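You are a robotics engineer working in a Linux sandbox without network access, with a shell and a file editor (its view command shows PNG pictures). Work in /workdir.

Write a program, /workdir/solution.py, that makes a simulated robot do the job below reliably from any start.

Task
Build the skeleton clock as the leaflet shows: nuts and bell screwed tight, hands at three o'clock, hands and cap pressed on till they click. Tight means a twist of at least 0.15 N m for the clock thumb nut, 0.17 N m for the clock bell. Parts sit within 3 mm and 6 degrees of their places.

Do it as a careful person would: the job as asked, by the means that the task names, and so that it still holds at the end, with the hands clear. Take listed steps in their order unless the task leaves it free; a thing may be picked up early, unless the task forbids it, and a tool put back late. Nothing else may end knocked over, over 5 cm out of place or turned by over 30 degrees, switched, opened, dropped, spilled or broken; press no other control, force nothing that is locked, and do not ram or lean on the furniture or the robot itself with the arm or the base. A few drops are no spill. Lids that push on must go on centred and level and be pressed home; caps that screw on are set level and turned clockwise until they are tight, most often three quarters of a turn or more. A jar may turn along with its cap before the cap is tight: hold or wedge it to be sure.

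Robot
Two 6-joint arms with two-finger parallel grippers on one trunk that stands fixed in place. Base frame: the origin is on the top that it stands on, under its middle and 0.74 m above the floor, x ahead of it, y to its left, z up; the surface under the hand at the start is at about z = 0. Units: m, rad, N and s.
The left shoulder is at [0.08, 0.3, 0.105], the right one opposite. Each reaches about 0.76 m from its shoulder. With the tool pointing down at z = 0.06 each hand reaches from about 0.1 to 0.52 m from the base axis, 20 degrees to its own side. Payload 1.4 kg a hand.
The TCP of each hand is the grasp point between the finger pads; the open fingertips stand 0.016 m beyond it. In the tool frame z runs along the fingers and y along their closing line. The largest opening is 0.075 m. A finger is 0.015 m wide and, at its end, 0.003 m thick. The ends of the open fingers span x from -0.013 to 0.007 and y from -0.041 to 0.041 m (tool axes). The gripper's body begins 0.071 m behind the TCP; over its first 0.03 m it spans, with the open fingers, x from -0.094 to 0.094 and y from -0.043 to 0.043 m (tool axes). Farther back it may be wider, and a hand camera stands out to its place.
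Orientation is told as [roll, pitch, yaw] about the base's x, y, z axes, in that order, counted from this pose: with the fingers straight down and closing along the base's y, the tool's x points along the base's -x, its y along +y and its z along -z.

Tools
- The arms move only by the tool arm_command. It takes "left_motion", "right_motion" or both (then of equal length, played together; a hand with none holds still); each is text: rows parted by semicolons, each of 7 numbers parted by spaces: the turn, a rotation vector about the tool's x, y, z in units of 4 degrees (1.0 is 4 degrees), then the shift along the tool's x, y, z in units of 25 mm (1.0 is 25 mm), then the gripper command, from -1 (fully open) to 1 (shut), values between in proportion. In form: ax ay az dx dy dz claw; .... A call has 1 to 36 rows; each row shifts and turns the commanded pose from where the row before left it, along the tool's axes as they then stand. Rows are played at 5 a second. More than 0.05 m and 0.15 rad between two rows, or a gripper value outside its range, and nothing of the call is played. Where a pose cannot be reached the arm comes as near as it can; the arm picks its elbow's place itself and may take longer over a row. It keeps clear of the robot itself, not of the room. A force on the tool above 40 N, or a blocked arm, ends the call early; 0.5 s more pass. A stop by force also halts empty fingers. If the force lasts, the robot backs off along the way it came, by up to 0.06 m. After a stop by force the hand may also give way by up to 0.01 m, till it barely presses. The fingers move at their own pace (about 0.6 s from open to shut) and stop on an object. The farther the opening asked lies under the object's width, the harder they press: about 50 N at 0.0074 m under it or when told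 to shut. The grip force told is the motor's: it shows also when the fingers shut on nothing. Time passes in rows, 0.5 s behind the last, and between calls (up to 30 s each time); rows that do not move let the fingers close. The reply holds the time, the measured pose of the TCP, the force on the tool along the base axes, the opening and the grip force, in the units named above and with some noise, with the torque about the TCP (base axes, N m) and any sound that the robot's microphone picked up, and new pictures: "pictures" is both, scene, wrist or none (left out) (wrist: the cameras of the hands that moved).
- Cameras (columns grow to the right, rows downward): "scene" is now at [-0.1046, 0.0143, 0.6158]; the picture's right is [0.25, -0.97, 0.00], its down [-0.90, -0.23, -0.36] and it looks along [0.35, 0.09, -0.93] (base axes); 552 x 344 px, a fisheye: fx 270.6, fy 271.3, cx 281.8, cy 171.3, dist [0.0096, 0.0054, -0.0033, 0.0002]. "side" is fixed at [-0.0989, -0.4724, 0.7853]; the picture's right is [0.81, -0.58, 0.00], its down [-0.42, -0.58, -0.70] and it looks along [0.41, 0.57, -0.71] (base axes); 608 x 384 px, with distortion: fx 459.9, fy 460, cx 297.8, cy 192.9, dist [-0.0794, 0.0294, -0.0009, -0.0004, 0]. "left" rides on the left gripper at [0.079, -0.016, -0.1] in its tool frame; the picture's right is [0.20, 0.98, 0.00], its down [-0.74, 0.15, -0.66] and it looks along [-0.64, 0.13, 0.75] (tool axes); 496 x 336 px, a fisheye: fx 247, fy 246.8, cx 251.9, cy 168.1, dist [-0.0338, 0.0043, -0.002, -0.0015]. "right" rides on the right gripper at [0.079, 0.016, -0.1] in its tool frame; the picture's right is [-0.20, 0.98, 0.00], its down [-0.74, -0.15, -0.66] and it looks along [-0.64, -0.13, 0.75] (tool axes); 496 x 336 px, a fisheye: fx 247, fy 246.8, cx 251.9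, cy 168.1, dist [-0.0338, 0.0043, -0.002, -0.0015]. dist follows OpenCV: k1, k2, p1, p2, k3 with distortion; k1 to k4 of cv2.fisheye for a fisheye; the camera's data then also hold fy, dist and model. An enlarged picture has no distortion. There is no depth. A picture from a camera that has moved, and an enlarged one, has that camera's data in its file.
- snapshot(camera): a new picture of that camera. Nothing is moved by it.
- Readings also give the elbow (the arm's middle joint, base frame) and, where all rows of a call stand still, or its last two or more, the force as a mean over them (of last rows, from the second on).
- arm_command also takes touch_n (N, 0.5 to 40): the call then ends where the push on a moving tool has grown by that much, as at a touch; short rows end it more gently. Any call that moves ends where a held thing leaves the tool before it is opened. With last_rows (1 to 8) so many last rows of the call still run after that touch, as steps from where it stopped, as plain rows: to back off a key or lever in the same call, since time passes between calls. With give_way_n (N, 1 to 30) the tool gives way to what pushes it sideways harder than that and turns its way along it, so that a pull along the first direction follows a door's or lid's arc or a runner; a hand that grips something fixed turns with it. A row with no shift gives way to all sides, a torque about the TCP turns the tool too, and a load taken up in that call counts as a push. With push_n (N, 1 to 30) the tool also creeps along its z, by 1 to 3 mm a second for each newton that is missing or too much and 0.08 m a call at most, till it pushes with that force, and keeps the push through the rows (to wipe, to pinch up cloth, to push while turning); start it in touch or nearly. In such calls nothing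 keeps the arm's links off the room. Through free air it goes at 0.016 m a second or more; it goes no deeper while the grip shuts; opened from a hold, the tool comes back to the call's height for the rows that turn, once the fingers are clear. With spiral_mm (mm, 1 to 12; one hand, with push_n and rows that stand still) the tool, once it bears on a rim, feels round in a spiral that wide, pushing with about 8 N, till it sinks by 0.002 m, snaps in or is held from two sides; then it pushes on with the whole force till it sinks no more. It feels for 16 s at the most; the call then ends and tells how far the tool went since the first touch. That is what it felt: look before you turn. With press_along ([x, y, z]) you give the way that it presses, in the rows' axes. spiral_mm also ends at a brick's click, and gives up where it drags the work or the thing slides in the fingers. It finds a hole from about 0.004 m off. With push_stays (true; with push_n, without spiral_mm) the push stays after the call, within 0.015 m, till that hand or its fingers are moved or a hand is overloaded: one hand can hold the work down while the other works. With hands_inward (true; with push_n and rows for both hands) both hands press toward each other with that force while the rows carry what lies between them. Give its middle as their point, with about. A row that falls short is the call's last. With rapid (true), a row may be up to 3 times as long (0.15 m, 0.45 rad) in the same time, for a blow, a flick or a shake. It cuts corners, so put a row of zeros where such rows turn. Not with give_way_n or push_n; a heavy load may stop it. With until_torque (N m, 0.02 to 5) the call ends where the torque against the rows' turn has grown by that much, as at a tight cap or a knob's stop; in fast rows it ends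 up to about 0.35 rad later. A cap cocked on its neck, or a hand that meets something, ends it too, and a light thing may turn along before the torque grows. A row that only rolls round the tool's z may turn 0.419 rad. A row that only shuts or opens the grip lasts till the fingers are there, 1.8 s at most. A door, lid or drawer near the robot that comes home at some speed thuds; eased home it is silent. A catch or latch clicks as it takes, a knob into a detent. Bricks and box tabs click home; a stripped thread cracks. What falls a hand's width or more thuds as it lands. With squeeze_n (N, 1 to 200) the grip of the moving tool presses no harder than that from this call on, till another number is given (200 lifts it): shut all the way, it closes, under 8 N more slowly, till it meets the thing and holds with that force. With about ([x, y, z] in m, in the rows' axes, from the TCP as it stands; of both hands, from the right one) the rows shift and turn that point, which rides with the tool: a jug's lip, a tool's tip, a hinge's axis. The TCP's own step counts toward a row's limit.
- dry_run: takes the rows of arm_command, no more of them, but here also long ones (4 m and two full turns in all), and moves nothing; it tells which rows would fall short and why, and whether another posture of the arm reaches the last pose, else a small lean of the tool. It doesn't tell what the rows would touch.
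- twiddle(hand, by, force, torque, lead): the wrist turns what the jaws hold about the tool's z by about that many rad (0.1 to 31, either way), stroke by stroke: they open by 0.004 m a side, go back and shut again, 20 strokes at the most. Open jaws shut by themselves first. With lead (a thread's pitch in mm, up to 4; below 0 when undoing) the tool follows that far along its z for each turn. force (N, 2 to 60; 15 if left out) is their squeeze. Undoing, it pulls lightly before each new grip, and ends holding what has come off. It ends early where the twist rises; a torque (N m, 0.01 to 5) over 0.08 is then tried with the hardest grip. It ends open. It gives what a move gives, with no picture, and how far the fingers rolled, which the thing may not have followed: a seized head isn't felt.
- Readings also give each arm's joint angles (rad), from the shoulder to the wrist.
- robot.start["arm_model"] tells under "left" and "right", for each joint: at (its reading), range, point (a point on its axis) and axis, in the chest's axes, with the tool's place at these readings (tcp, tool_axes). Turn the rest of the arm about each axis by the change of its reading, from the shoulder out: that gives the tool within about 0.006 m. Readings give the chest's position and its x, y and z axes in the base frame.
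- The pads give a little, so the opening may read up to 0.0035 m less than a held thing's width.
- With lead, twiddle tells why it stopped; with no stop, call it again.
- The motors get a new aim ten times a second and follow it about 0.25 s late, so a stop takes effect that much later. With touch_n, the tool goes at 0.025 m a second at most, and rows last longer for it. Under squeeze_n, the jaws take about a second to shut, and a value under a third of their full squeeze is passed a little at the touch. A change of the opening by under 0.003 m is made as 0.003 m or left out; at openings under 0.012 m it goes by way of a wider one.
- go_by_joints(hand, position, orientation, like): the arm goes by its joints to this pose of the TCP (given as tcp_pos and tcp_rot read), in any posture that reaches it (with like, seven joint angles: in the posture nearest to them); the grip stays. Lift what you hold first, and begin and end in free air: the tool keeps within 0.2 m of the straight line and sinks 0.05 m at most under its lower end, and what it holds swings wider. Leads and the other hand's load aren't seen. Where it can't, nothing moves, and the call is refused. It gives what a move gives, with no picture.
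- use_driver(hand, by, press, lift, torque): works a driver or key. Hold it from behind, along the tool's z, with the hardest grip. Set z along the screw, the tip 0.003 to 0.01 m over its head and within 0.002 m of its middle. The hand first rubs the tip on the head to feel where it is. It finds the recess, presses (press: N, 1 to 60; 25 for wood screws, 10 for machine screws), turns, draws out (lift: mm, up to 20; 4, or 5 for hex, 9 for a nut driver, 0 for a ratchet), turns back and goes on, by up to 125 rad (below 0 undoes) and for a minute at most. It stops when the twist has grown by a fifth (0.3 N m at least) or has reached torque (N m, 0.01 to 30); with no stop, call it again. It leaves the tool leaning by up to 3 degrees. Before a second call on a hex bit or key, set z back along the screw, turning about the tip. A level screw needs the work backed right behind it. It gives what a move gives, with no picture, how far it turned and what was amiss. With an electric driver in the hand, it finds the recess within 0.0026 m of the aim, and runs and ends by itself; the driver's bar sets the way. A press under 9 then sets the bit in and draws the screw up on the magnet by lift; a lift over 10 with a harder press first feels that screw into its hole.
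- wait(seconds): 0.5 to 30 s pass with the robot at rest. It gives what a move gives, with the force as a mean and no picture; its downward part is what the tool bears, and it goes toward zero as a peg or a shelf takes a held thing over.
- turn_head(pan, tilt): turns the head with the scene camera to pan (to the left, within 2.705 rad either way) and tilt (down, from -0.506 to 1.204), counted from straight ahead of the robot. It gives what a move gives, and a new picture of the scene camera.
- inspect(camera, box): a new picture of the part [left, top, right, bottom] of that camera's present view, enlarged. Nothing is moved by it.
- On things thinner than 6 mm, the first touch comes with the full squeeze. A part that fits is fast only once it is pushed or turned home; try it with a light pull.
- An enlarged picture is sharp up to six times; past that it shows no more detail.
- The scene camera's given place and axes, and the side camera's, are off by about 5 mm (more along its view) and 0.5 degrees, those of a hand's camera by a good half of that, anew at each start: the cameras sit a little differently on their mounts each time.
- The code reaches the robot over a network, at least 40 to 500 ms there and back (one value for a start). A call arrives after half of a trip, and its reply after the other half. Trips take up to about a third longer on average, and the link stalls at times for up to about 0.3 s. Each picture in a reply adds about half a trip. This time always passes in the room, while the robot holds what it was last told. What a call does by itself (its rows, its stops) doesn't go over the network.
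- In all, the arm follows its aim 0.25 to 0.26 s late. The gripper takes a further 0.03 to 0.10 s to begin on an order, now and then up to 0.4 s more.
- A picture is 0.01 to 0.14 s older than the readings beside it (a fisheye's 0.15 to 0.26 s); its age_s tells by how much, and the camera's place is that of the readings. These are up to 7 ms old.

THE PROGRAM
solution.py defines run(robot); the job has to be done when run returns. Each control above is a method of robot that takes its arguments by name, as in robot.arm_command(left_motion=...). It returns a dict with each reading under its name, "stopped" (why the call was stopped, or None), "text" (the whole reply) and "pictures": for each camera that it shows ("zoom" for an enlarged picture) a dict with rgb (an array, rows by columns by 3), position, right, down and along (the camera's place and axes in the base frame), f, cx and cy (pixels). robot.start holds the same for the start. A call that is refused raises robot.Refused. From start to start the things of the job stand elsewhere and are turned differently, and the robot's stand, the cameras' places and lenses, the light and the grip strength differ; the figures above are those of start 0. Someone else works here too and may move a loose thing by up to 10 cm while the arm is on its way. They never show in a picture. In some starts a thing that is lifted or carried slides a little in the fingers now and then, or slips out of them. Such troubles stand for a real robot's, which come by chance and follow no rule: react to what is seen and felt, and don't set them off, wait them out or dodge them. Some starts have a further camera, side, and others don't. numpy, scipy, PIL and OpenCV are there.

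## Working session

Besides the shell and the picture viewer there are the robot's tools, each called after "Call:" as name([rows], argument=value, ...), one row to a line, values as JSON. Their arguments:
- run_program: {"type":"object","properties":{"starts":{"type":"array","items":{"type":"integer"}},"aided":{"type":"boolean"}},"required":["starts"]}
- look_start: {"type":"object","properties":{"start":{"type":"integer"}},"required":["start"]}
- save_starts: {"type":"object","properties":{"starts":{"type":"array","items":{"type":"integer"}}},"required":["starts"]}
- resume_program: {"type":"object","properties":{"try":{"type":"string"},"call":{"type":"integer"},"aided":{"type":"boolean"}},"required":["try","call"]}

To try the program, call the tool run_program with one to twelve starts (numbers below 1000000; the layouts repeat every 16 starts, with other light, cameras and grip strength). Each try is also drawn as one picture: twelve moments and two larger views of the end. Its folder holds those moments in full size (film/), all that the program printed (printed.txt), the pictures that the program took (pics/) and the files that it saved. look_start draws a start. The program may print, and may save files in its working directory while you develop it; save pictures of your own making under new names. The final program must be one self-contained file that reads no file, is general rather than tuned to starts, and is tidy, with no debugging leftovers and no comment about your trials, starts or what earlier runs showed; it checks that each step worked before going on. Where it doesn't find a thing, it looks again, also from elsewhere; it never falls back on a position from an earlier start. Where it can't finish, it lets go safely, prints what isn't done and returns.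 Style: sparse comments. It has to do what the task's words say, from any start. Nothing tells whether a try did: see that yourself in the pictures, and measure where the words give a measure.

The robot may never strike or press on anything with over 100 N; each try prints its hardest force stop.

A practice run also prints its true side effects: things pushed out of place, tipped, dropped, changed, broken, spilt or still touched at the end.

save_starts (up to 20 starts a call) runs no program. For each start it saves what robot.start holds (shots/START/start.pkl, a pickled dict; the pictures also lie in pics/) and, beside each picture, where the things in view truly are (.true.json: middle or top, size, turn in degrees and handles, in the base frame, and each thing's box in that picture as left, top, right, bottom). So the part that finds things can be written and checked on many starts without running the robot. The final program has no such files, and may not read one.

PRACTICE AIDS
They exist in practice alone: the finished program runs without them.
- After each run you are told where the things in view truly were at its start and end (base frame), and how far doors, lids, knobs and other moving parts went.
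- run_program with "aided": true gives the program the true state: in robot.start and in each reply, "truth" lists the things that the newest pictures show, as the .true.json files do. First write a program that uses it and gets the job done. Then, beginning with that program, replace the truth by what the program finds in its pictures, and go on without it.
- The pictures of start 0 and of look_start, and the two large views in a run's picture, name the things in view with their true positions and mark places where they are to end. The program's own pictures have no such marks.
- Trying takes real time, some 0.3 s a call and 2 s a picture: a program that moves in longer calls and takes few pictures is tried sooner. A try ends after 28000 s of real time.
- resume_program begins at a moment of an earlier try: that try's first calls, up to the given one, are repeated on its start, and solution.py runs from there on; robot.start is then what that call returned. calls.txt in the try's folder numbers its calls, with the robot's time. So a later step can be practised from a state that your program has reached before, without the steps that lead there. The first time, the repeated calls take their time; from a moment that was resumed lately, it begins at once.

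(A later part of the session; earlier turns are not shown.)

```bash
cd /workdir; cat src/a_geometry.py src/b_shapes.py src/c_parts.py
```

```text
"""Builds the skeleton clock. Lengths are in mm, angles in rad, poses are 4 x 4 matrices."""
from functools import partial
from itertools import islice, product

import cv2
import numpy as np
from scipy.ndimage import median_filter
from scipy.optimize import least_squares
from scipy.spatial import cKDTree
from scipy.spatial.distance import cdist

inv, norm, deg = np.linalg.inv, np.linalg.norm, np.radians
UP = np.array([0., 0., 1.])
DOWN = np.diag([-1., 1., -1., 1.])


class Trouble(Exception):
    """A try at a step did not work."""


class Lost(Exception):
    """A step cannot be done."""


# ---------------------------------------------------------------- geometry

def pose(place=(0, 0, 0), turn=(0, 0, 0)):
    M = np.eye(4)
    M[:3, :3] = cv2.Rodrigues(np.array(turn, float))[0]
    M[:3, 3] = place
    return M


def at(x, y, z=0., yaw=0.):
    return pose((x, y, z), (0, 0, yaw))


def raised(M, by):
    return at(0, 0, by) @ M


def axes_pose(place, x, y, z):
    u, _, v = np.linalg.svd(np.array([x, y, z], float).T)
    M = pose(place)
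    M[:3, :3] = u @ v
    return M


def turn_of(M):
    return cv2.Rodrigues(np.ascontiguousarray(M[:3, :3]))[0].ravel()


def twist(M):
    return np.r_[M[:3, 3], turn_of(M)]


def carry(M, points):
    return np.asarray(points) @ M[:3, :3].T + M[:3, 3]


def wrap(angle):
    return (angle + np.pi) % (2 * np.pi) - np.pi


def circle(count):
    return np.linspace(0, 2 * np.pi, count, endpoint=False)


def yaw_of(M):
    return np.arctan2(M[1, 0], M[0, 0])


def tilt_of(M):
    return np.arccos(np.clip(M[2, 2], -1, 1))


def apart(A, B):
    return norm(A[:2, 3] - B[:2, 3])


def level(M, z=None):
    return at(M[0, 3], M[1, 3], M[2, 3] if z is None else z, yaw_of(M))


def spun(M, axis, angle):
    """M, turned about the upright line through the point axis."""
    return at(*axis, angle) @ at(*-axis) @ M


def heading_of(tool):
    return np.arctan2(-tool[0, 1], tool[1, 1])


def lean_of(tool):
    return np.arctan2(-tool[2, 0], -tool[2, 2])


def tool_at(tip, yaw, lean=0.):
    """The TCP's pose with the fingertips at tip; a lean points them away from the camera's side."""
    return at(*tip, yaw) @ pose(turn=(0, -lean, 0)) @ DOWN @ at(0, 0, -TIP)


# ---------------------------------------------------------------- shapes

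class Shape:
    """A thing's edges (point, tangent, is it a printed line), its turned walls and its solid bulk."""

    def __init__(self, step=1.):
        self.step = step
        self.edges = np.zeros((0, 7))
        self.walls = np.zeros((0, 6))
        self.rods = np.zeros((0, 5))
        self.blocks = np.zeros((0, 6))
        self.domes = []

    def spread(self, length, least):
        n = max(least, int(length / self.step))
        return (np.arange(n) + .5) / n

    def ring(self, r, z, x=0., y=0., printed=False):
        a = 2 * np.pi * self.spread(2 * np.pi * min(r, 3.5 * r ** .5), 20)
        c, s, one = np.cos(a), np.sin(a), np.ones_like(a)
        self.edges = np.vstack([self.edges, np.c_[x + r * c, y + r * s, z * one, -s, c, 0 * one, printed * one]])
        return self

    def chamfer(self, r):
        """The lead-in that every bore has on its underside."""
        return self.ring(r - .25, 0).ring(r + .8, 0)

    def path(self, corners, z=None):
        corners = np.array([c if z is None else (*c, z) for c in corners], float)
        for a, b in zip(corners, corners[1:]):
            t = self.spread(norm(b - a), 2)[:, None]
            rows = np.c_[a + t * (b - a), np.tile((b - a) / norm(b - a), (len(t), 1)), 0 * t]
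            self.edges = np.vstack([self.edges, rows])
        return self

    def rectangle(self, x0, x1, y0, y1, z):
        return self.path([(x0, y0), (x1, y0), (x1, y1), (x0, y1), (x0, y0)], z)

    def wall(self, profile, x=0., y=0.):
        for (r0, z0), (r1, z1) in zip(profile, profile[1:]):
            t = self.spread(np.hypot(r1 - r0, z1 - z0), 2)
            one = np.ones_like(t)
            rows = np.c_[x * one, y * one, r0 + t * (r1 - r0), z0 + t * (z1 - z0), (z1 - z0) * one, (r0 - r1) * one]
            self.walls = np.vstack([self.walls, rows])
        return self

    def rod(self, r, z0, z1, x=0., y=0.):
        self.rods = np.vstack([self.rods, [x, y, r, z0, z1]])
        return self

    def tube(self, r, z0, z1, x=0., y=0.):
        return self.rod(r, z0, z1, x, y).wall([(r, z0 + .7), (r, z1 - .7)], x, y)

    def dome(self, r, z):
        self.domes.append((r, z * UP))
        return self

    def block(self, x0, x1, y0, y1, z0, z1):
        self.blocks = np.vstack([self.blocks, [x0, y0, z0, x1, y1, z1]])
        return self

    def add(self, other, M, edges=False):
        """Takes in the bulk, and if asked the edges, of an upright shape at M."""
        for x, y, r, z0, z1 in other.rods:
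            x, y, z = carry(M, (x, y, z0))
            self.rod(r, z, z + z1 - z0, x, y)
        self.blocks = np.vstack([self.blocks, other.blocks + np.tile(M[:3, 3], 2)])
        if edges:
            e = other.edges
            self.edges = np.vstack([self.edges, np.c_[carry(M, e[:, :3]), e[:, 3:6] @ M[:3, :3].T, e[:, 6]]])
        return self

    def core(self):
        """What of it is round about z."""
        core, e = Shape(self.step), self.edges
        core.edges = e[abs((e[:, :2] * e[:, 3:5]).sum(1)) + e[:, 6] < 1e-6]
        core.walls, core.domes, core.rods = self.walls, self.domes, self.rods[~self.rods[:, :2].any(1)]
        return core

    def skin(self):
        """Points spread over the bulk's top and rim."""
        points = []
        for x, y, r, z0, z1 in self.rods:
            for ring in np.arange(r, 0, -5):
                a = np.linspace(0, 2 * np.pi, int(1.5 * ring) + 5)[1:]
                for z in np.linspace(z0, z1, int((z1 - z0) / 10) + 2) if ring == r else (z1,):
                    points.append(np.c_[x + ring * np.cos(a), y + ring * np.sin(a), z + 0 * a])
        for x0, y0, _, x1, y1, z in self.blocks:
            x, y = np.meshgrid(np.linspace(x0, x1, int((x1 - x0) / 7) + 2), np.linspace(y0, y1, int((y1 - y0) / 7) + 2))
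            points.append(np.c_[x.ravel(), y.ravel(), np.full(x.size, z)])
        return np.vstack(points)

    def hides(self, points, eye):
        """Which points have some of this shape between them and the eye."""
        ray = (eye - points)[:, None] + 1e-9
        points = points[:, None]
        x, y, r, z0, z1 = self.rods.T
        a, b = (z0 + .15 - points[..., 2]) / ray[..., 2], (z1 - .15 - points[..., 2]) / ray[..., 2]
        t0, t1 = np.maximum(np.minimum(a, b), 0), np.minimum(np.maximum(a, b), 1)
        qx, qy = points[..., 0] - x, points[..., 1] - y
        t = np.clip(-(qx * ray[..., 0] + qy * ray[..., 1]) / (ray[..., :2] ** 2).sum(2), t0, np.maximum(t0, t1))
        hidden = ((t1 > t0) & (np.hypot(qx + t * ray[..., 0], qy + t * ray[..., 1]) < r - .1)).any(1)
        a, b = (self.blocks[:, :3] + .1 - points) / ray, (self.blocks[:, 3:] - .1 - points) / ray
        t0, t1 = np.maximum(np.minimum(a, b).max(2), 0), np.minimum(np.maximum(a, b).min(2), 1)
        return hidden | (t1 > t0).any(1)

    def outline(self, eye):
        """The edges and wall contours that are seen from eye."""
        x, y, r, z, out, up = self.walls.T
        cosine = (r - up * (eye[2] - z) / out) / (np.hypot(eye[0] - x, eye[1] - y) + 1e-9)
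        rows = [self.edges]
        for side in (1, -1):
            a = np.arctan2(eye[1] - y, eye[0] - x) + side * np.arccos(np.clip(cosine, -1, 1))
            points = np.c_[x + r * np.cos(a), y + r * np.sin(a), z]
            along = np.cross(np.c_[out * np.cos(a), out * np.sin(a), up], eye - points)
            rows.append(np.c_[points, along / norm(along, axis=1)[:, None], 0 * z][abs(cosine) < 1])
        for r, middle in self.domes:
            ray = (eye - middle) / norm(eye - middle)
            half = Shape(self.step).ring(r, 0).edges
            half = half[half[:, 0] < 0]
            M = at(*middle, np.arctan2(ray[1], ray[0])) @ pose(turn=(0, np.arccos(ray[2]), 0))
            rows.append(np.c_[carry(M, half[:, :3]), half[:, 3:6] @ M[:3, :3].T, half[:, 6]])
        rows = np.vstack(rows)
        return rows[~self.hides(rows[:, :3], eye)]


TIP = 16.
STUDS = [(85, -55), (85, 55), (-65, -55), (-65, 55)]
PINS = {'barrel': (-42.6, 0, 18), 'brass wheel': (0, 0, 88), 'copper wheel': (27.4, -27.3, 36),
        'escape wheel': (48.6, 0, 41), 'anchor': (79, 0, 41)}
DECK = 25.


def base_shape():
    s = Shape(2.).rectangle(-78, 98, -66, 66, 0).block(-78, 98, -66, 66, -4, 0).block(-88, 165, -81, 81, -DECK, -4)
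    for (x, y, top), mark in zip(PINS.values(), (33.8, 29.85, 25.8, 19.3, 0)):
        s.ring(8, 0, x, y).tube(2.5, 0, top - 3, x, y).rod(1.6, 0, top, x, y)
        if mark:
            s.ring(mark, 0, x, y, printed=True)
    for x, y in STUDS:
        s.tube(2.8, 0, 45, x, y).rod(2.8, 45, 57, x, y)
    return s.tube(5.9, 2, 33, 130).rod(5.9, -4, 44, 130)


def plate_shape():
    s = Shape(2.).rectangle(-78, 98, -66, 66, 3).rectangle(-64, -12, -44, 44, 3).rectangle(12, 72, -44, 44, 3)
    for x, y, r in [(x, y, 3.75) for x, y in STUDS] + [(0, 0, 3.15), (0, 30, 2.8), (0, -30, 2.8)]:
        s.ring(r, 3, x, y)
    for bar in ((-78, 98, 44, 66), (-78, 98, -66, -44), (-78, -64, -44, 44), (-12, 12, -44, 44), (72, 98, -44, 44)):
        s.block(*bar, 0, 3)
    return s


def barrel_shape():
    s = Shape().ring(2.9, 16).ring(8, 16).ring(25, 15.35).ring(26, 14.2).chamfer(2.9)
    return s.tube(26, 2.6, 14.2).rod(25, 14, 15.35).rod(33, 0, 2.6)


def wheel_shape(height, face, rim, teeth, bush=0):
    s = Shape(.8).ring(2.95, height).ring(7.82, height).ring(rim, face).ring(7.82, face)
    s.ring(rim, face - 2.6).chamfer(2.95).tube(7.82, face, height).rod(teeth, face - 2.6, face - .1).rod(7, 0, face - 1)
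    return s.ring(bush, height) if bush else s


def anchor_shape():
    s = Shape(.8).ring(2.95, 42).ring(7, 42).chamfer(2.95).ring(7, 0).tube(7, 0, 42)
    for k in (1, -1):
        s.path([(x, k * y) for x, y in ((3, 6.6), (-6.1, 25), (-13.9, 25), (-18.8, 19.6), (-8.3, 21), (-3.2, 6.3))], 30.4)
        for x, y in ((-1.5, 9), (-3.2, 13.5), (-5, 18), (-7, 22.5), (-11, 23), (-15, 21.5)):
            s.rod(2.5, 27.5, 30.3, x, k * y)
    return s


def pillar_shape():
    s = Shape(.8).ring(3.45, 44).ring(9, 44).ring(9, 40).chamfer(3.45).ring(9, 0).ring(9, 4)
    return s.tube(7, 6, 38).tube(9, 0, 4).tube(9, 40, 44).rod(7, 0, 44)


def nut_shape():
    s = Shape(.7).ring(3.4, 14).ring(11.04, 14).chamfer(3.4).ring(7.5, 0).ring(11.1, 4)
    return s.tube(7.5, 0, 4).tube(12, 4.3, 13).rod(11, 4, 14)


def hand_shape(length, width):
    s = Shape(.7).ring(2.83, 10).ring(8, 10).ring(3.2, 0).ring(8, 0).tube(8, 0, 10)
    s.path([(7.8, 1.9), (.715 * length, width), (length, 0), (.715 * length, -width), (7.8, -1.9)], 1)
    for x in np.arange(9, length, 3):
        s.rod(1.2, 0, .9, x)
    return s


def bell_shape():
    s = Shape(.8).ring(26.2, 0).wall([(26.2, 0), (25.7, 7), (21.3, 13.6)]).ring(21.1, 14.1).rod(25.4, 0, 7).rod(20.9, 0, 14)
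    s.ring(8.05, 19.1).tube(8.05, 19.1, 29).ring(8.5, 32.2).rod(8.2, 29, 32.3).rod(5, 32, 35)
    return s.wall([(8.5, 32.2), (1, 40.2)]).ring(1, 40.2).rod(.9, 32, 40)


def dial_shape():
    s = Shape().ring(3.15, 17).ring(10.45, 17).ring(10.45, 8.1).tube(10.45, 8.1, 17).ring(48, 8.1)
    s.rod(48, 6, 8.1).rod(2.5, 0, 6, 0, 30).rod(2.5, 0, 6, 0, -30)
    for way, side in product(circle(12), (.55, -.55)):
        s.path(carry(at(0, 0, 8.1, way), [(40.2, side, 0), (43.8, side, 0)]))
    return s.ring(44.44, 8.1, printed=True)


def cap_shape():
    return Shape(.5).ring(3.2, 0).ring(7, 0).tube(7, 0, 10).dome(7, 9.8).rod(3, 0, 16.1)


def leaflet_shape():
    return Shape(6.).path([(0, -214, 1), (0, 214, 1), (149, 214, 266), (149, -214, 266), (0, -214, 1)])


def fingers_shape(gap):
    s = Shape(.6)
    for k in (1, -1):
        for line in ([(6.2, 3.26, 13.3), (6.2, 7.16, -8.9)], [(6.2, 7.66, -11.9), (6.2, 11.06, -20.4)],
                     [(6.1, .2, 14.65), (6.1, .9, 14.65)], [(6.2, 1.2, 15.3), (6.2, 2.2, 15.3)],
                     [(5.1, 0, 14.65), (-1.3, 0, 14.65)]):
            s.path([(x, k * (gap / 2 + y), z) for x, y, z in line])
    return s


class Waist:
    """A place to grip a part: across width, at height over its foot, the fingers no lower than floor."""

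    def __init__(self, width, height, floor=None):
        self.width, self.height, self.floor = width, height, floor

    def grasp(self, yaw, lean):
        """The TCP's pose in the part's axes."""
        if self.floor is None:
            return tool_at((0, 0, self.height), yaw, lean) @ at(0, 0, 7)
        height = max(self.height, self.floor + 4 * np.cos(lean) + 6.5 * abs(np.sin(lean)))
        return tool_at((0, 0, height), yaw, lean) @ at(0, 0, 4)


class Part:
    """A kind of part; the first of its waists is the usual one. Its colour shows on ring (radius, height).
    It is looked for turns ways round; teeth are given by radius, height and number."""

    def __init__(self, name, shape, waists, colour, ring, count=1, turns=1, teeth=None):
        self.name, self.shape, self.waists = name, shape, [Waist(*waist) for waist in waists]
        self.colour, self.patch, self.count, self.turns = colour, Shape(3.).ring(*ring).edges[:, :3], count, turns
        self.skin, self.core, self.teeth = shape.skin(), shape.core(), teeth
        self.points, self.keyed = np.vstack([self.skin, shape.edges[:, :3]]), len(self.core.edges) < len(shape.edges)
        self.height, self.radius = self.skin[:, 2].max(), norm(self.skin[:, :2], axis=1).max()
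        self.reach, self.waist = max(self.radius, self.height / 2), self.waists[0]
        x, y, r, z0, z1 = shape.rods.T
        self.balance = np.average(np.c_[x, y, (z0 + z1) / 2], 0, r * r * (z1 - z0)) if len(r) else np.zeros(3)
        if teeth:
            self.core.ring(teeth[0] - .8, teeth[1])
        self.rough = shape if turns > 1 else self.core

    def doubt(self, shift, lift, tilt):
        return shift, shift, lift, tilt, tilt, .15 if self.keyed else 1e-4

    def standing(self, M, floor=0.):
        return raised(M, floor - carry(M, self.skin)[:, 2].min())

    def highest(self, M):
        """How far M lifts the part; of the front plate, the corner that is lifted most."""
        return carry(M, [(x, y, 0) for x, y in STUDS])[:, 2].max() if self is PLATE else M[2, 3]

    def flipped(self, M):
        return M @ pose(UP * self.height, (np.pi, 0, 0))

    def stances(self, tipped=False):
        """Its poses on the bench: the usual ones, or those tipped, lying or upside down."""
        stances = []
        for tilt in np.linspace(0, np.pi, 13)[1:] if tipped else (0, .14) if self is DIAL else (0,):
            ways = circle(int(18 * np.sin(tilt) + 4) if .01 < tilt < 3.1 else 1)
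            for way, yaw in product(ways, circle(1 if tipped else self.turns)):
                stances.append(self.standing(at(0, 0, 0, way) @ pose(turn=(tilt, 0, 0)) @ at(0, 0, -self.height / 2, yaw), 3))
        return stances

    def topples(self, yaw):
        """For each of TILTS about the level line across yaw: the tilt at which it comes to rest from there."""
        x, _, z = carry(at(0, 0, 0, -yaw), self.skin - self.balance).T
        heights = (np.outer(np.sin(TILTS), x) - np.outer(np.cos(TILTS), z)).max(1)
        index = np.arange(len(TILTS))
        onward = (index + np.argmin([np.roll(heights, 1), heights, np.roll(heights, -1)], 0) - 1) % len(TILTS)
        for _ in TILTS:
            index = onward[index]
        return TILTS[index]


TILTS = wrap(circle(64))
BARREL = Part('barrel', barrel_shape(), [(52, 9, 5), (66, 1.3)], 'brass', (16, 15.2), teeth=(33.9, 2.6, 60))
BRASS = Part('brass wheel', wheel_shape(34, 20.5, 25, 30, 6.57), [(15.6, 27, 23.5), (60, 19.2), (15.5, 8)],
             'brass', (26.5, 20.5), teeth=(30, 20.5, 54))
COPPER = Part('copper wheel', wheel_shape(38, 25.5, 21, 26, 6.57), [(15.6, 32, 28), (52, 24.2), (15.5, 10)],
              'copper', (22.5, 25.5), teeth=(26.2, 25.5, 48))
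ESCAPE = Part('escape wheel', wheel_shape(42, 30.5, 14.5, 19.5), [(15.6, 36.5, 33), (39, 29.2), (15.5, 12)],
              'steel', (15.6, 30.5), teeth=(19.4, 30.5, 24))
ANCHOR = Part('anchor', anchor_shape(), [(14, 37, 33), (14, 12)], 'blue', (4.5, 39.5), turns=12)
PILLAR = Part('pillar', pillar_shape(), [(18, 38, 34), (18, 4)], 'brass', (3, 24), count=4)
PLATE = Part('front plate', plate_shape(), [(24, -4, -8)], 'brass', (8, 3), turns=24)
NUT = Part('thumb nut', nut_shape(), [(24, 8, 4)], 'brass', (7, 10), count=4)
BELL = Part('bell', bell_shape(), [(16.5, 26, 22), (52, 4)], 'steel', (15, 14))
DIAL = Part('dial', dial_shape(), [(21, 13, 10)], 'steel', (20, 8))
HOUR = Part('hour hand', hand_shape(30, 5.25), [(16, 5, 2.5)], 'black', (5, 7), turns=16)
MINUTE = Part('minute hand', hand_shape(44, 3.2), [(16, 5, 2.5)], 'black', (5, 7), turns=24)
CAP = Part('cap', cap_shape(), [(14, 6, 2)], 'brass', (4, 8))
LOOSE = [BARREL, BRASS, COPPER, ESCAPE, ANCHOR, PILLAR, NUT, BELL, DIAL, HOUR, MINUTE, CAP]


class Gripper:
    """The gripper's bulk in tool axes, at one opening."""
    LEVELS = [-62, -49, -37, -25, -7, 7, 16]
    BACK = [-94, -92, -58, -42, -24, -13, -6]
    THICK = [36, 34, 22, 14, 7.5, 4.5, 3]

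    def __init__(self, gap):
        self.half = gap / 2
        wide = max(50, self.half + 36)
        self.boxes = np.array([(-96, -wide, -90, 9, wide, -62), (-96, -36, -270, -10, 36, -90),
                               (-10, -24, -135, 66, 24, -102), (66, -33, -135, 100, 33, -91)])

    def finger_distance(self, points):
        x, y, z = np.moveaxis(points, -1, 0)
        y = abs(y) - self.half
        dx = np.maximum(.75 * (np.interp(z, self.LEVELS, self.BACK) - x), x - 7)
        dy = np.maximum(-y, .9 * (y - np.interp(z, self.LEVELS, self.THICK)))
        return np.maximum(np.maximum(dx, dy), np.maximum(z - TIP, -62 - z))

    def distance(self, points):
        outside = np.maximum(self.boxes[:, :3] - points[:, None], points[:, None] - self.boxes[:, 3:]).max(2)
        return np.minimum(self.finger_distance(points), outside.min(1))

    def lowest(self, tool):
        """The height of the body's lowest corner."""
        return tool[2, 3] + np.minimum(self.boxes[:, :3] * tool[2, :3], self.boxes[:, 3:] * tool[2, :3]).sum(1).min()

    def lowest_finger(self, tool):
        x, y, z = tool[2, :3]
        corners = np.minimum(np.multiply(self.BACK, x), 7 * x) - np.add(self.THICK, self.half) * abs(y) + np.multiply(self.LEVELS, z)
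        return tool[2, 3] + corners.min()

    def hides(self, points, eye):
        shares = np.linspace(.01, .85, 50)[:, None] ** 1.3
        return (self.finger_distance(points[:, None] + shares * (eye - points)[:, None]) < .6).any(1)
```

```bash
cd /workdir; cat src/d_vision.py src/d_vision2.py
```

```text
# ---------------------------------------------------------------- vision

def coloured(name, colours):
    """Whether colours, given relative to the bench's grey, can be those of that stuff."""
    r, g, b = np.moveaxis(colours, -1, 0)
    light = r + g + b + .02
    warmth, yellow = (r - b) / light, (g - b) / (abs(r - b) + .01)
    return (light > 5.5) | {'brass': (warmth > .17) & (yellow > .35), 'copper': (warmth > .12) & (yellow < .44),
                            'blue': (warmth < -.06) & (light < 1.3) | (warmth < -.2), 'black': (abs(warmth) < .25) & (light < 1.4),
                            'steel': (abs(warmth) < .2) & (light > .7)}[name]


class Picture:
    """An enlarged (pinhole) picture, the camera's pose and the things that may block its view."""

    def __init__(self, shot, camera, screens=()):
        self.image = cv2.GaussianBlur(shot['rgb'].astype(np.float32), (0, 0), .8)
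        self.f, self.middle = shot['f'], np.array([shot['cx'], shot['cy']])
        self.size = np.array(self.image.shape[1::-1])
        self.camera, self.screens = camera, list(screens)
        self.maps, self.grey = {}, np.median(self.image[::8, ::8], (0, 1))

    def pixels(self, points):
        return self.middle + self.f * points[..., :2] / np.maximum(points[..., 2:], 1)

    def edges_of(self, shape, M, screens=(), clip=True):
        """Points on the shape's visible edges, their pixels, the edges' normals there and their kinds."""
        eye = self.camera[:3, 3]
        rows = shape.outline(carry(inv(M), eye))
        view = inv(self.camera) @ M
        pixels = self.pixels(carry(view, rows[:, :3]))
        if clip:
            keep = self.visible(carry(M, rows[:, :3]), screens)
            rows, pixels = rows[keep], pixels[keep]
        along = self.pixels(carry(view, rows[:, :3] + .01 * rows[:, 3:6])) - pixels
        normals = along[:, ::-1] * (-1, 1) / (norm(along, axis=1)[:, None] + 1e-12)
        return rows[:, :3], pixels, normals, rows[:, 6] > 0

    def inside(self, points, margin=0):
        seen = carry(inv(self.camera), points)
        pixels = self.pixels(seen)
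        return (seen[:, 2] > 30) & (pixels > margin).all(1) & (pixels < self.size - 1 - margin).all(1)

    def visible(self, points, screens=()):
        keep = self.inside(points, 4)
        for screen, place in self.screens + list(screens):
            back = inv(place)
            keep[keep] = ~screen.hides(carry(back, points[keep]), carry(back, self.camera[:3, 3]))
        return keep

    def colours(self, points):
        pixels = self.pixels(carry(inv(self.camera), points)).astype(np.float32)
        return cv2.remap(self.image, pixels[None], None, cv2.INTER_LINEAR, borderMode=cv2.BORDER_REPLICATE)[0]

    def shows(self, colour, points, radius):
        """Which points have some of that colour within radius of them."""
        mask = coloured(colour, self.image[::4, ::4] / self.grey)
        away = cv2.distanceTransform(np.uint8(~mask), cv2.DIST_L2, 3)
        seen = carry(inv(self.camera), points)
        x, y = (self.pixels(seen).clip(0, self.size - 1) // 4).astype(int).T
        return self.inside(points) & (away[y, x] < radius * self.f / seen[:, 2] / 4)

    def edge_maps(self, shrink):
        """For eight directions, how much a shrunk copy looks like an edge of that direction near each pixel."""
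        if shrink not in self.maps:
            small = cv2.resize(self.image, None, fx=1 / shrink, fy=1 / shrink, interpolation=cv2.INTER_AREA)
            gx, gy = (cv2.Sobel(small, -1, *k) for k in ((1, 0), (0, 1)))
            a, b = (gx * gx - gy * gy).sum(2), 2 * (gx * gy).sum(2)
            size = np.hypot(a, b) + 1e-6
            strength = np.clip(np.sqrt(size) / (.55 * cv2.blur(small.mean(2), (5, 5)) + 22) - .15, 0, 1)
            maps = [strength * np.maximum(a * np.cos(k) + b * np.sin(k), 0) ** 2 / size ** 2 for k in np.arange(8) * np.pi / 4]
            maps = np.array([cv2.GaussianBlur(m.astype(np.float32), (0, 0), .7) for m in maps])
            maps -= .7 * cv2.GaussianBlur(maps.mean(0), (0, 0), 2)
            self.maps[shrink] = np.pad(maps, ((0, 0), (1, 1), (1, 1)))
        return self.maps[shrink]

    def scan(self, shape, stance, spots, step):
        """How well the shape's edges match when it is shifted from stance to each spot; step is their spacing."""
        scores = np.zeros(len(spots))
        view = inv(self.camera)
        distance = norm(spots.mean(0) - self.camera[:3, 3])
        cells = np.floor((spots[:, :2] - spots[:, :2].min(0)) / (.25 * distance)) @ (1, 1000)
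        for cell in np.unique(cells):
            group = spots[cells == cell]
            M = at(*group.mean(0)) @ stance
            points, _, normals, _ = self.edges_of(shape, M, clip=False)
            if len(points) < 12:
                continue
            every = len(points) // 70 + 1
            bins = np.round(np.arctan2(normals[::every, 1], normals[::every, 0]) * 8 / np.pi).astype(int) % 8
            scale = self.f / carry(view, M[:3, 3])[2]
            shrink = 2 ** max(0., np.round(2 * np.log2(.55 * step * scale)) / 2)
            maps = self.edge_maps(shrink)
            seen = carry(view @ stance, points[::every]).astype(np.float32) + (group @ view[:3, :3].T).astype(np.float32)[:, None]
            x, y = ((seen[..., k] / seen[..., 2] * float(self.f / shrink) + float((self.middle[k] + .5) / shrink + 1))
                    .clip(0, maps.shape[2 - k] - 1).astype(np.int32) for k in (0, 1))
            scores[cells == cell] = maps[bins, y, x].mean(1) * min(1, 2.2 - 2.2 * abs(np.exp(.25j * np.pi * bins).mean()))
        return scores

    def snap(self, pixels, normals, printed, reach):
        """How far along each normal the nearest clear edge lies, and how clear it is."""
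        steps = np.arange(-np.ceil(reach) - 3, np.ceil(reach) + 3.1, .5)
        spots = pixels[:, None] + normals[:, None] * steps[:, None]
        aside = normals[:, None, ::-1] * (-1.5, 1.5)
        strip = sum(cv2.remap(self.image, (spots + k * aside).astype(np.float32), None, cv2.INTER_LINEAR,
                              borderMode=cv2.BORDER_REPLICATE) for k in (-1, 0, 1)) / 3
        step = norm(strip[:, 7:-5] - strip[:, 5:-7], axis=2)
        line = (strip[:, 2:-10] + strip[:, 10:-2] - 2 * strip[:, 6:-6]).mean(2)
        strength = np.where(printed[:, None], line, step)
        clear = (strength / (.018 * strip[:, 6:-6].mean(2) + 1.6))[:, 1:-1]
        steps = steps[7:-7]
        peak = (strength[:, 1:-1] >= strength[:, :-2]) & (strength[:, 1:-1] > strength[:, 2:])
        merit = np.where(peak, np.sqrt(abs(clear)) * np.exp(-(steps / reach) ** 2), 0) * (clear > .5)
        n, i = np.arange(len(pixels)), merit.argmax(1)
        a, b, c = strength[n, i], strength[n, i + 1], strength[n, i + 2]
        offset = steps[i] + .25 * np.clip((a - c) / np.minimum(a - 2 * b + c, -1e-6), -1, 1)
        return offset, np.clip(clear[n, i] - .5, 0, 1) * (merit[n, i] > 0)


class Fit:
    """A shape's pose as fitted to the edges in pictures. doubt is that of the guess: mm and rad, in its axes.
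    score is the share of its edges that match, weakest that share among the edges of the worst direction."""

    def __init__(self, shape, guess, pictures, doubt, reach=2., screens=(), start=None):
        M = guess if start is None else start
        prior = np.diag(np.array(doubt, float) ** -2)
        self.score = self.weakest = self.count = 0
        for share in (1, 1, .7, .5, .35, .2, .1, 0):
            found = [self.match(picture, shape, M, reach * share, screens) for picture in pictures]
            found = [f for f in found if f]
            if not found:
                break
            for _ in range(3):
                slopes, misses, clear, slack = map(np.concatenate, zip(*[self.misses(M, *f) for f in found]))
                weights = clear / (1 + (misses / slack) ** 2) ** 2 / slack ** 2 * min(1, 150 / len(clear))
                change = np.linalg.solve(slopes.T * weights @ slopes + prior,
                                         slopes.T @ (weights * misses) - prior @ twist(inv(guess) @ M))
                M = M @ pose(change[:3], change[3:])
            marks, (nx, ny) = clear * np.exp(-(misses / slack) ** 2), np.vstack([f[2] for f in found]).T
            ways = np.round(np.arctan2(ny, nx) * 4 / np.pi).astype(int) % 4
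            self.score, self.count = marks.mean(), len(marks)
            self.weakest = ((np.bincount(ways, marks, 4) + 1) / (np.bincount(ways, minlength=4) + 3)).min()
        self.pose = M

    @staticmethod
    def match(picture, shape, M, reach, screens):
        points, pixels, normals, printed = picture.edges_of(shape, M, screens)
        if len(points) < 12:
            return None
        scale = picture.f / np.median(carry(inv(picture.camera) @ M, points)[:, 2])
        slack = np.hypot(.9, scale * np.hypot(.1, .6 * reach))
        offsets, clear = picture.snap(pixels, normals, printed, max(2 * slack / 1.2, 2))
        return picture, points, normals, (pixels * normals).sum(1) + offsets, clear, np.full(len(clear), slack)

    @staticmethod
    def misses(M, picture, points, normals, targets, clear, slack):
        view = inv(picture.camera) @ M
        seen = carry(view, points)
        pull = np.c_[normals, -(normals * seen[:, :2]).sum(1) / seen[:, 2]] * picture.f / seen[:, 2:] @ view[:3, :3]
        return np.c_[pull, np.cross(points, pull)], targets - (picture.pixels(seen) * normals).sum(1), clear, slack


def best_of(fits):
    return max(fits, key=lambda fit: fit.score)


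def grid(middle, span, step):
    x, y = np.meshgrid(*[np.arange(-k, k + step / 2, step) for k in np.broadcast_to(span, 2)])
    return np.c_[x.ravel() + middle[0], y.ravel() + middle[1], np.zeros(x.size)]


def best_places(picture, shape, stances, spots, step, count, spacing=8.):
    """The best matching poses of the shape, some way apart, among all stances at all spots."""
    scores = np.array([picture.scan(shape, stance, spots, step) for stance in stances])
    turns, places = np.array(stances)[:, :3, :3], []
    for _ in range(count):
        k, i = np.unravel_index(scores.argmax(), scores.shape)
        if scores[k, i] > 0:
            places.append((scores[k, i], at(*spots[i]) @ stances[k]))
        scores[np.ix_(norm(turns - turns[k], axis=(1, 2)) < .35, norm(spots - spots[i], axis=1) < spacing)] = 0
    return places


def fit_widely(picture, shape, place, span, turn=.06):
    """The best fit of a big, nearly level thing within span of place."""
    stances = [at(0, 0, place[2, 3] + up, yaw_of(place) + by) for by in np.arange(-turn, turn + .01, .06) for up in (-10, 0, 10)]
    starts = [place] + [M for _, M in best_places(picture, shape, stances, grid(place[:2, 3], span, 3), 3, 3)]
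    loose = 15, 15, 15, .08, .08, .08
    return Fit(shape, best_of(Fit(shape, M, [picture], loose, 5) for M in starts).pose, [picture], loose, 1)


def plate_in(picture, middle):
    """The front plate's likeliest pose round middle, on the bench or on the clock, if anything looks like it."""
    stances = [at(0, 0, z, yaw) for z, yaw in product((8, 30, 55, 80), circle(60))]
    places = best_places(picture, PLATE.shape, stances, grid(middle, 105, 7), 7, 5, 15)
    tilts = [pose(turn=(x, y, 0)) for x, y in product((0, .17, -.17), repeat=2)]
    fits = [Fit(PLATE.shape, M @ tilt, [picture], (15, 15, 15, .12, .12, .08), 6) for (_, M), tilt in product(places, tilts)]
    fits = [fit for fit in fits if fit.score > .3 and fit.count > 300]
    return best_of(fits).pose if fits else None


def twelve_ahead(picture, M):
    """The dial's pose, turned so that x points at the red numeral, or where that does not show, at the nearest hour."""
    hub = [(Shape().rod(12, 8.2, 18), M)]

    def tints(patch, ways):
        points = np.vstack([carry(M @ at(0, 0, 8.1, way), patch) for way in ways])
        return picture.colours(points).reshape(len(ways), -1, 3), picture.visible(points, hub).reshape(len(ways), -1)

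    ways = circle(360)
    colours, seen = tints([(r, 0, 0) for r in (40.3, 41, 41.7)], ways)
    light = colours.mean((1, 2))
    dark = np.clip(1 - light / (median_filter(light, 15, mode='wrap') + 1), 0, 1) * seen.all(1)
    hours = np.angle(dark ** 2 @ np.exp(12j * ways)) / 12 + circle(12)
    colours, seen = tints(grid((32, 0), (4.5, 5.5), .5), hours)
    r, g, b = np.moveaxis(colours / (np.percentile(colours, 75, axis=1, keepdims=True) + 1), -1, 0)
    red = ((r - g - abs(g - b) > .08) & seen).mean(1)
    return M @ at(0, 0, 0, hours[red.argmax() if red.max() > 2 * np.sort(red)[-2] + .03 else 0])


def rating(picture, part, fit):
    """How surely a fit shows the part: by its edges, its colour and its teeth."""
    colour = np.median(picture.colours(carry(fit.pose, part.patch)), 0) / picture.grey
    score = fit.score + .5 * min(fit.weakest - fit.score + .15, 0) - .25 * (not coloured(part.colour, colour))
    if part is CAP and tilt_of(fit.pose) > 2.1:
        return 0.
    if part.teeth:
        radius, height, count = part.teeth
        a = circle(4 * count)
        ring = picture.colours(carry(fit.pose, np.c_[radius * np.cos(a), radius * np.sin(a), height - 1 + 0 * a]))
        half, whole = (norm(ring - np.roll(ring, k, 0), axis=1).mean() for k in (2, 4))
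        score += .3 * np.clip(1 - whole / (half + .01), -.5, .5)
    return score


class Thing:
    """A part where it was seen, how well it matched there and from where it was seen."""

    def __init__(self, part, place, score=1., length=1e3, eye=None):
        self.part, self.place, self.score, self.weight = part, place, score, (score - .4) * length
        self.eye, self.sure = self.middle + 200 * UP if eye is None else eye, eye is None

    @property
    def middle(self):
        return carry(self.place, UP * self.part.height / 2)

    @property
    def heights(self):
        return carry(self.place, self.part.skin)[:, 2]

    def resembles(self, other):
        return self.part is other.part and norm(self.middle - other.middle) < 20

    def is_within(self, other):
        x, y, z = carry(inv(other.place), self.middle)
        return np.hypot(x, y) < 9 and -1 < z < other.part.height + 1

    def explains(self, other):
        """Whether the other is just a piece of this one."""
        if norm(self.middle - other.middle) > 160 or self.part is PLATE and other.part.colour != 'brass':
            return False
        points = carry(self.place, self.part.points) - other.eye
        rays = [point - other.eye for point in (other.middle, carry(other.place, UP * other.part.height))]
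        return any(norm(np.cross(points, ray), axis=1).min() < 5 * norm(ray) for ray in rays)


def disc(middle, radius, step):
    spots = grid(middle, radius, step)
    return spots[norm(spots[:, :2] - middle[:2], axis=1) <= radius]


def sightings(picture, part, spots, step, tipped):
    """What looks like the part, upright or tipped, on these spots of one floor."""
    spots = spots[picture.shows(part.colour, spots + UP * part.height / 2, part.height / 2 + 6)]
    if not len(spots):
        return []
    found, doubt = [], part.doubt(4, 6, .15 if tipped or part is DIAL else .04)
    shape = part.core if tipped else part.rough
    for match, M in best_places(picture, shape, part.stances(tipped), spots, step, 24 if tipped else 4, 14):
        if match < .12:
            break
        if part is DIAL:
            M = twelve_ahead(picture, Fit(shape, M, [picture], doubt, 2.5).pose)
        elif part.keyed and tipped:
            M = Fit(shape, M, [picture], doubt, 2.5).pose
            turned = [M @ at(0, 0, 0, yaw) for yaw in circle(2 * part.turns)]
            M = max(turned, key=lambda M: picture.scan(part.shape, M, np.zeros((1, 3)), step)[0])
        fit = Fit(part.shape, M, [picture], doubt, 1 if part is DIAL else 2 + .5 * tipped)
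        low = carry(fit.pose, part.skin)[:, 2].min() - spots[0, 2]
        score = rating(picture, part, fit) - .02 * max(-5 - low, low - 15, 0) - .1 * (tipped and part in (NUT, CAP))
        if score > .45 and fit.count > .6 * len(part.shape.outline(carry(inv(fit.pose), picture.camera[:3, 3]))):
            found.append(Thing(part, fit.pose, score, fit.count * part.shape.step, picture.camera[:3, 3]))
    return sorted(found, key=lambda thing: -thing.weight)


def agreed(part, guesses, pictures):
    """The thing that all the pictures bear out best, of those guessed and the same turned over."""
    things = []
    for guess, flip in product(guesses, (False, True)):
        place, ray = part.flipped(guess.place) if flip else guess.place, guess.middle - guess.eye
        shifts = np.outer(np.arange(-12, 13, 2), ray / norm(ray))
        place = at(*shifts[sum(picture.scan(part.rough, place, shifts, 1.5) for picture in pictures).argmax()]) @ place
        place = Fit(part.shape, place, pictures, part.doubt(4, 4, .12), 2.5).pose
        fits = [Fit(part.shape, place, [picture], part.doubt(1, 1, .025), 1) for picture in pictures]
        scores = np.array([rating(picture, part, fit) for picture, fit in zip(pictures, fits)])
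        things.append(((scores - .35) @ [fit.count for fit in fits], Thing(part, place, np.sort(scores)[-2:].mean())))
    return max(things, key=lambda pair: pair[0])[1]


def sift(things):
    """The sightings that nothing better explains, best first."""
    kept = []
    for thing in sorted(things, key=lambda thing: -thing.weight):
        if not any(other.explains(thing) for other in kept):
            kept.append(thing)
    return kept
```

```bash
cd /workdir; cat src/e_arm.py
```

```text
# ---------------------------------------------------------------- arms

STRETCHED = .68  # With a straighter elbow the force readings mean nothing.


def shot_pose(shot):
    return axes_pose(1000 * np.array(shot['position']), shot['right'], shot['down'], shot['along'])


def enlarge(robot, camera, lens, spot, radius):
    """An enlarged shot of a ball around spot, which is given in the fisheye camera's axes."""
    off = np.hypot(spot[0], spot[1]) + 1e-9
    angle = np.arctan2(off, spot[2])
    angle *= 1 + sum(k * angle ** (2 * i + 2) for i, k in enumerate(lens['dist']))
    middle = np.array([lens['cx'], lens['cy']]) + lens['f'] * angle * spot[:2] / off
    size = np.array(lens['rgb'].shape[1::-1])
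    half = int(np.clip(lens['f'] * np.arctan2(radius, norm(spot)), size[0] / 12, size[1] / 2))
    x, y = (int(k) for k in np.clip(middle, half, size - half))
    return robot.inspect(camera=camera, box=[x - half, y - half, x + half, y + half])['pictures']['zoom']


class Arm:
    """One arm with its hand camera. Poses are true ones: the readings, corrected by what the camera has shown."""
    JOINTS = [0, 1, 3, 4, 5, 6]
    HAND = np.array([(-81, -66, -108, 15, 61, -35), (-78, -37, -250, -7, 30, -90), (63, -34, -131, 98, -6, -107)])
    DOUBT = np.r_[.025, .02, .03, .05, .05, .03, .005, .015, .02, .01, 3, 3, 5, .006, .006, .006, 14, 14, 5]

    def __init__(self, robot, side):
        self.robot, self.side = robot, side
        start = robot.start
        model, chest = start['arm_model'][side], 1000 * np.array(start['chest position'])
        self.zero, self.limits, points, axes = (np.array(model[k])[self.JOINTS] for k in ('at', 'range', 'point', 'axis'))
        self.limits[2, 0] = STRETCHED
        self.points, self.axes = 1000 * points + chest, axes / norm(axes, axis=1)[:, None]
        self.rest = axes_pose(1000 * np.array(model['tcp']) + chest, *model['tool_axes'])
        self.errors = np.zeros(len(self.DOUBT))
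        self.claw, self.grey, self.clicked, self.fingertips = -1., None, False, (-1., None)
        self.take(start)
        self.aim = self.reading
        self.lens = start['pictures'][side]
        self.mount = inv(self.reading) @ shot_pose(self.lens)

    def take(self, reply):
        def get(name):
            return np.array(reply[f'{self.side}_{name}'])

        roll, pitch, yaw = get('tcp_rot')
        self.reply, self.q, self.gap = reply, get('joint angles')[self.JOINTS], 1000 * float(get('finger_gap'))
        self.force = np.array(reply.get(f'{self.side}_mean force', get('contact_force')))
        self.torque = get('wrist_torque')
        self.clicked |= any(sound in str(reply.get('heard')) for sound in ('snap', 'click'))
        self.note(at(*1000 * get('tcp_pos'), yaw) @ pose(turn=(0, pitch, 0)) @ pose(turn=(roll, 0, 0)) @ DOWN)
        return reply

    def note(self, reading):
        self.reading = reading
        self.q = self.solve(reading, self.q, true=False, margin=-1.)[0]

    def chain(self, q):
        M, points, axes = np.eye(4), np.zeros((6, 3)), np.zeros((6, 3))
        for i, angle in enumerate(q - self.zero):
            points[i], axes[i] = M[:3, :3] @ self.points[i] + M[:3, 3], M[:3, :3] @ self.axes[i]
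            joint = pose(turn=self.axes[i] * angle)
            joint[:3, 3] = self.points[i] - joint[:3, :3] @ self.points[i]
            M = M @ joint
        return M @ self.rest, points, axes

    def true_chain(self, q):
        """The chain with the joints' offsets, their sag under the hand's weight and the shift of the arm's foot."""
        M, points, axes = self.chain(q)
        lever = (M[:3, 3] + 3 * points[5]) / 4 - points[1:5]
        load = (axes[1:5, 1] * lever[:, 0] - axes[1:5, 0] * lever[:, 1]) / 300
        M, points, axes = self.chain(q + self.errors[:6] + np.r_[0, self.errors[6:10] * load, 0])
        return at(*self.errors[16:]) @ M, points + self.errors[16:], axes

    def solve(self, goal, q=None, true=True, margin=.04, stiff=200.):
        """The joint readings that come nearest to goal and the miss; stiff weighs a radian in mm."""
        low, high = self.limits[:, 0] + margin, self.limits[:, 1] - margin
        if q is None:
            bearing = self.bearing(goal[:3, 3])
            q = np.array([-bearing, .4, 1.3, 1.2, np.pi / 2, wrap(heading_of(goal) - bearing)])
        q = np.clip(q, low, high)
        for _ in range(30):
            M, points, axes = self.true_chain(q) if true else self.chain(q)
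            miss = np.r_[goal[:3, 3] - M[:3, 3], stiff * turn_of(goal @ inv(M))]
            slopes = np.vstack([np.cross(axes, M[:3, 3] - points).T, stiff * axes.T])
            pull = slopes.T @ miss
            slopes[:, (q <= low) & (pull < 0) | (q >= high) & (pull > 0)] = 0
            change = np.linalg.solve(slopes.T @ slopes + 4 * np.eye(6), slopes.T @ miss)
            q = np.clip(q + change / max(1, abs(change).max() / .4), low, high)
            if abs(change).max() < 5e-5:
                break
        return q, norm(miss)

    @property
    def foot(self):
        return self.points[0, :2] + self.errors[16:18]

    def bearing(self, point):
        return np.arctan2(*(point[:2] - self.foot)[::-1])

    def radius(self, point):
        return norm(point[:2] - self.foot)

    @property
    def tool(self):
        return self.true_chain(self.q)[0]

    @property
    def eye(self):
        """The camera's pose in tool axes."""
        return self.mount @ pose(self.errors[10:13], self.errors[13:16])

    def look(self, point, radius, screens=()):
        spot = carry(inv(self.tool @ self.eye), point)
        shot = enlarge(self.robot, self.side, self.lens, spot, radius)
        self.note(shot_pose(shot) @ inv(self.mount))
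        tool = self.tool
        picture = Picture(shot, tool @ self.eye, [(Gripper(self.gap), tool), *screens])
        if self.grey is not None:
            picture.grey = self.grey
        return picture

    def row(self, step=np.eye(4)):
        return ' '.join(f'{k:.4f}' for k in np.r_[turn_of(step) / deg(4), step[:3, 3] / 25, self.claw])

    def send(self, rows, **options):
        """Plays the rows; gives the reason if they were stopped."""
        for i in range(0, len(rows), 36):
            motion = {f'{self.side}_motion': '; '.join(rows[i:i + 36])}
            try:
                reply = self.take(self.robot.arm_command(**motion, **options))
            except self.robot.Refused as refusal:
                raise Trouble(f'a move was refused: {refusal}')
            stopped = reply['stopped'] or 'out of reach' in reply['text'] and 'a pose is out of reach'
            if stopped:
                if 'left the tool' in stopped:
                    self.take(self.robot.wait(seconds=1.5))
                self.aim = self.reading
                return stopped
        return None

    def rows(self, poses, pace, swing=.13):
        steps = [inv(A) @ B for A, B in zip(poses, poses[1:])]
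        costs = np.cumsum([0] + [max(norm(s[:3, 3]) / pace, norm(turn_of(s)) / swing, 1e-6) for s in steps])
        rows, last = [], poses[0]
        for cost in np.linspace(0, costs[-1], int(np.ceil(costs[-1])) + 1)[1:]:
            i = min(np.searchsorted(costs, cost), len(steps)) - 1
            share = (cost - costs[i]) / (costs[i + 1] - costs[i])
            now = poses[i] @ pose(share * steps[i][:3, 3], share * turn_of(steps[i]))
            rows.append(self.row(inv(last) @ now))
            last = now
        return rows

    def follow(self, *legs, pace=40., fine=True, **options):
        """Goes through each leg's joint readings; a fine move keeps the motors' aim as far ahead as it now is."""
        first = last = self.reading if fine else self.aim
        rows = []
        for leg in filter(len, legs):
            poses = [last] + [self.chain(q)[0] for q in leg]
            rows += self.rows(poses, pace) + [self.row()]
            last = poses[-1]
        self.aim = self.aim @ inv(first) @ last
        return self.send(rows + [self.row()] * (1 if pace < 20 else 4), **options)

    def move(self, *goals, **options):
        """Straight on through the goals."""
        path = [self.q]
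        for goal in goals:
            q, miss = self.solve(goal, path[-1], margin=.005)
            if miss > 2:
                raise Trouble('a pose is out of reach')
            path.append(q)
        return self.follow(path[1:], **options)

    def approach(self, goal):
        """Comes down to goal with every joint moving one set way, so that their friction always leaves the same error."""
        q, miss = self.solve(goal, self.q, margin=.005)
        if miss > 2:
            raise Trouble('a pose is out of reach')
        self.follow([np.clip(q + (.02, -.022, -.028, .025, .028, .035), *self.limits.T)], [q], pace=5)

    def settle(self, goal, within=.7, tries=3):
        for _ in range(tries):
            miss = twist(inv(self.tool) @ goal)
            if norm(miss[:3]) < within and norm(miss[3:]) < within / 100:
                break
            self.move(goal, pace=15)

    def feel(self, goal, force=8., within=1.2):
        """Goes slowly to goal, unless something is in the way; gives the way that is left."""
        way = goal[:3, 3] - self.tool[:3, 3]
        left, stalls = norm(way), 0
        way = way / left
        while left > within and stalls < 2:
            stopped = self.move(goal, pace=5, touch_n=force)
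            before, left = left, (goal[:3, 3] - self.tool[:3, 3]) @ way
            stalls += (1 + bool(stopped)) * (left > before - .8)
        return left

    def relax(self):
        """Takes the strain out of the arm."""
        step, self.aim = inv(self.aim) @ self.reading, self.reading
        if norm(step[:3, 3]) > 1.5:
            self.send([self.row(step)])

    def column(self, start, q, height):
        """Joint readings on the way straight up from start, leaning only where the arm has to."""
        path = [q]
        rise = height - carry(start, (0, 0, TIP))[2]
        for by in np.linspace(0, rise, int(max(rise, 0) / 15) + 2)[1:] if rise > 1 else ():
            path.append(self.solve(raised(start, by), path[-1], stiff=15.)[0])
        return path

    def route(self, goal, rise, drop, tuck=None):
        """Up till the fingertips are at rise, across (if asked, drawn in to the radius tuck) and down from drop."""
        up, down = self.column(self.tool, self.q, rise), self.column(goal, self.solve(goal)[0], drop)[::-1]
        stops = [up[-1], down[0]]
        if tuck:
            inward = -np.sign(self.foot[1])
            ways = [inward * min(inward * self.bearing(self.chain(q)[0][:3, 3]), 1.2) for q in stops]
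            stops[1:1] = [self.solve(self.posture(way, tuck, max(rise, drop)), stiff=15.)[0] for way in ways]
        across = [q for a, b in zip(stops, stops[1:]) for q in np.linspace(a, b, int(abs(a - b).max() / .05) + 2)[1:]]
        return up[1:], across, down[1:]

    def elbow_room(self, q, cloud=np.zeros((0, 3))):
        """How far the hand keeps from the robot's body, and the wrist from the head's mast and the cloud."""
        tool, points, axes = self.chain(q)
        foot = points[0] * (1, 1, 0)
        rods = ((60 * UP, (-130, 0, 480), 24), (20 * UP, 21 * UP, 49), (foot, foot + 60 * UP, 49),
                (points[1] - 25 * axes[1], points[1] + 25 * axes[1], 37), (points[1], points[2], 39))
        lines = np.vstack([np.linspace(a, b, 12) for a, b, _ in rods])
        near = (carry(inv(tool), lines) * (1, np.sign(foot[1]), 1))[:, None]
        hand = norm(np.maximum(np.maximum(self.HAND[:, :3] - near, near - self.HAND[:, 3:]), 0), axis=2).min(1)
        wrist = np.array([points[3], points[4], points[4] + 60 * axes[4]])
        return min((hand - np.repeat([rod[2] for rod in rods], 12)).min(), cdist(wrist, lines[:12]).min() - 62,
                   cdist(wrist + self.errors[16:], cloud[cloud[:, 2] > 60]).min(initial=99) - 42)

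    def allows(self, path):
        """Whether the robot would follow these joint readings; near its own body or the other arm, it is asked."""
        if min(map(self.elbow_room, path)) > 25 and max(abs(q[0]) for q in path) < 1.3:
            return True
        poses = [self.aim] + [self.chain(q)[0] for q in path[::-(len(path) // 30 + 1)][::-1]]
        rows = '; '.join(self.row(inv(A) @ B) for A, B in zip(poses, poses[1:]))
        return 'every row is in reach' in self.robot.dry_run(**{f'{self.side}_motion': rows})['text']

    def posture(self, bearing, radius, height):
        return tool_at(carry(at(*self.foot, height, bearing), (radius, 0, 0)), bearing)

    def ease(self, cloud, *goals):
        """How comfortably the arm goes through the goals; below zero, it can't."""
        q, ease = None, 1.
        for goal in goals:
            if goal[2, 2] > -.4 or self.radius(goal[:3, 3]) > 740:
                return -1.
            q, miss = self.solve(goal, q, margin=.07)
            if miss > .3:
                return -1.
            slack = np.minimum(q - self.limits[:, 0], self.limits[:, 1] - q).min()
            ease = min(ease, slack / .3, self.elbow_room(q, cloud) / 25, 2 - 1.8 * abs(q[4] - np.pi / 2))
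        return ease

    def open(self, gap):
        self.claw = float(np.clip(1 - gap / 37.5, -1, 1))
        return self.send([self.row()] * 2)

    def shut(self, squeeze=200):
        self.claw = 1.
        return self.send([self.row()] * 3, squeeze_n=squeeze)

    def see_fingers(self):
        """Finds the middle between the open fingertips in the camera's axes."""
        self.take(self.robot.wait(seconds=1))
        self.mount = inv(self.reading) @ shot_pose(self.robot.snapshot(camera=self.side)['pictures'][self.side])
        picture, shape = self.look(carry(self.tool, (6, 0, 5)), 56), fingers_shape(self.gap)
        picture.camera, picture.screens = self.mount, []
        starts = best_places(picture, shape, [at(0, 0, z) for z in range(-10, 11, 2)], grid((0, 0), 10, .75), .75, 6, 2)
        fit = best_of(Fit(shape, M, [picture], (4, 4, 4, .005, .005, .005), 1) for _, M in starts)
        if fit.score > self.fingertips[0]:
            self.fingertips = fit.score, carry(inv(self.mount) @ fit.pose, (0, 0, TIP))

    def adjust(self, sights, place):
        """Fits the arm's errors to sights of a thing at place, each of joint readings and the thing's pose in the camera."""
        def misses(x):
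            self.errors = x * self.DOUBT
            rows = [x, (carry(self.eye, self.fingertips[1]) - TIP * UP) / .25]
            for q, seen in sights:
                rows.append(twist(inv(self.true_chain(q)[0]) @ place @ inv(self.eye @ seen)) / (.6, .6, .6, .003, .003, .003))
            return np.concatenate(rows)

        x = least_squares(misses, self.errors / self.DOUBT, loss='soft_l1', f_scale=3, max_nfev=25).x
        return np.sqrt(np.mean(misses(x)[len(x):] ** 2))
```

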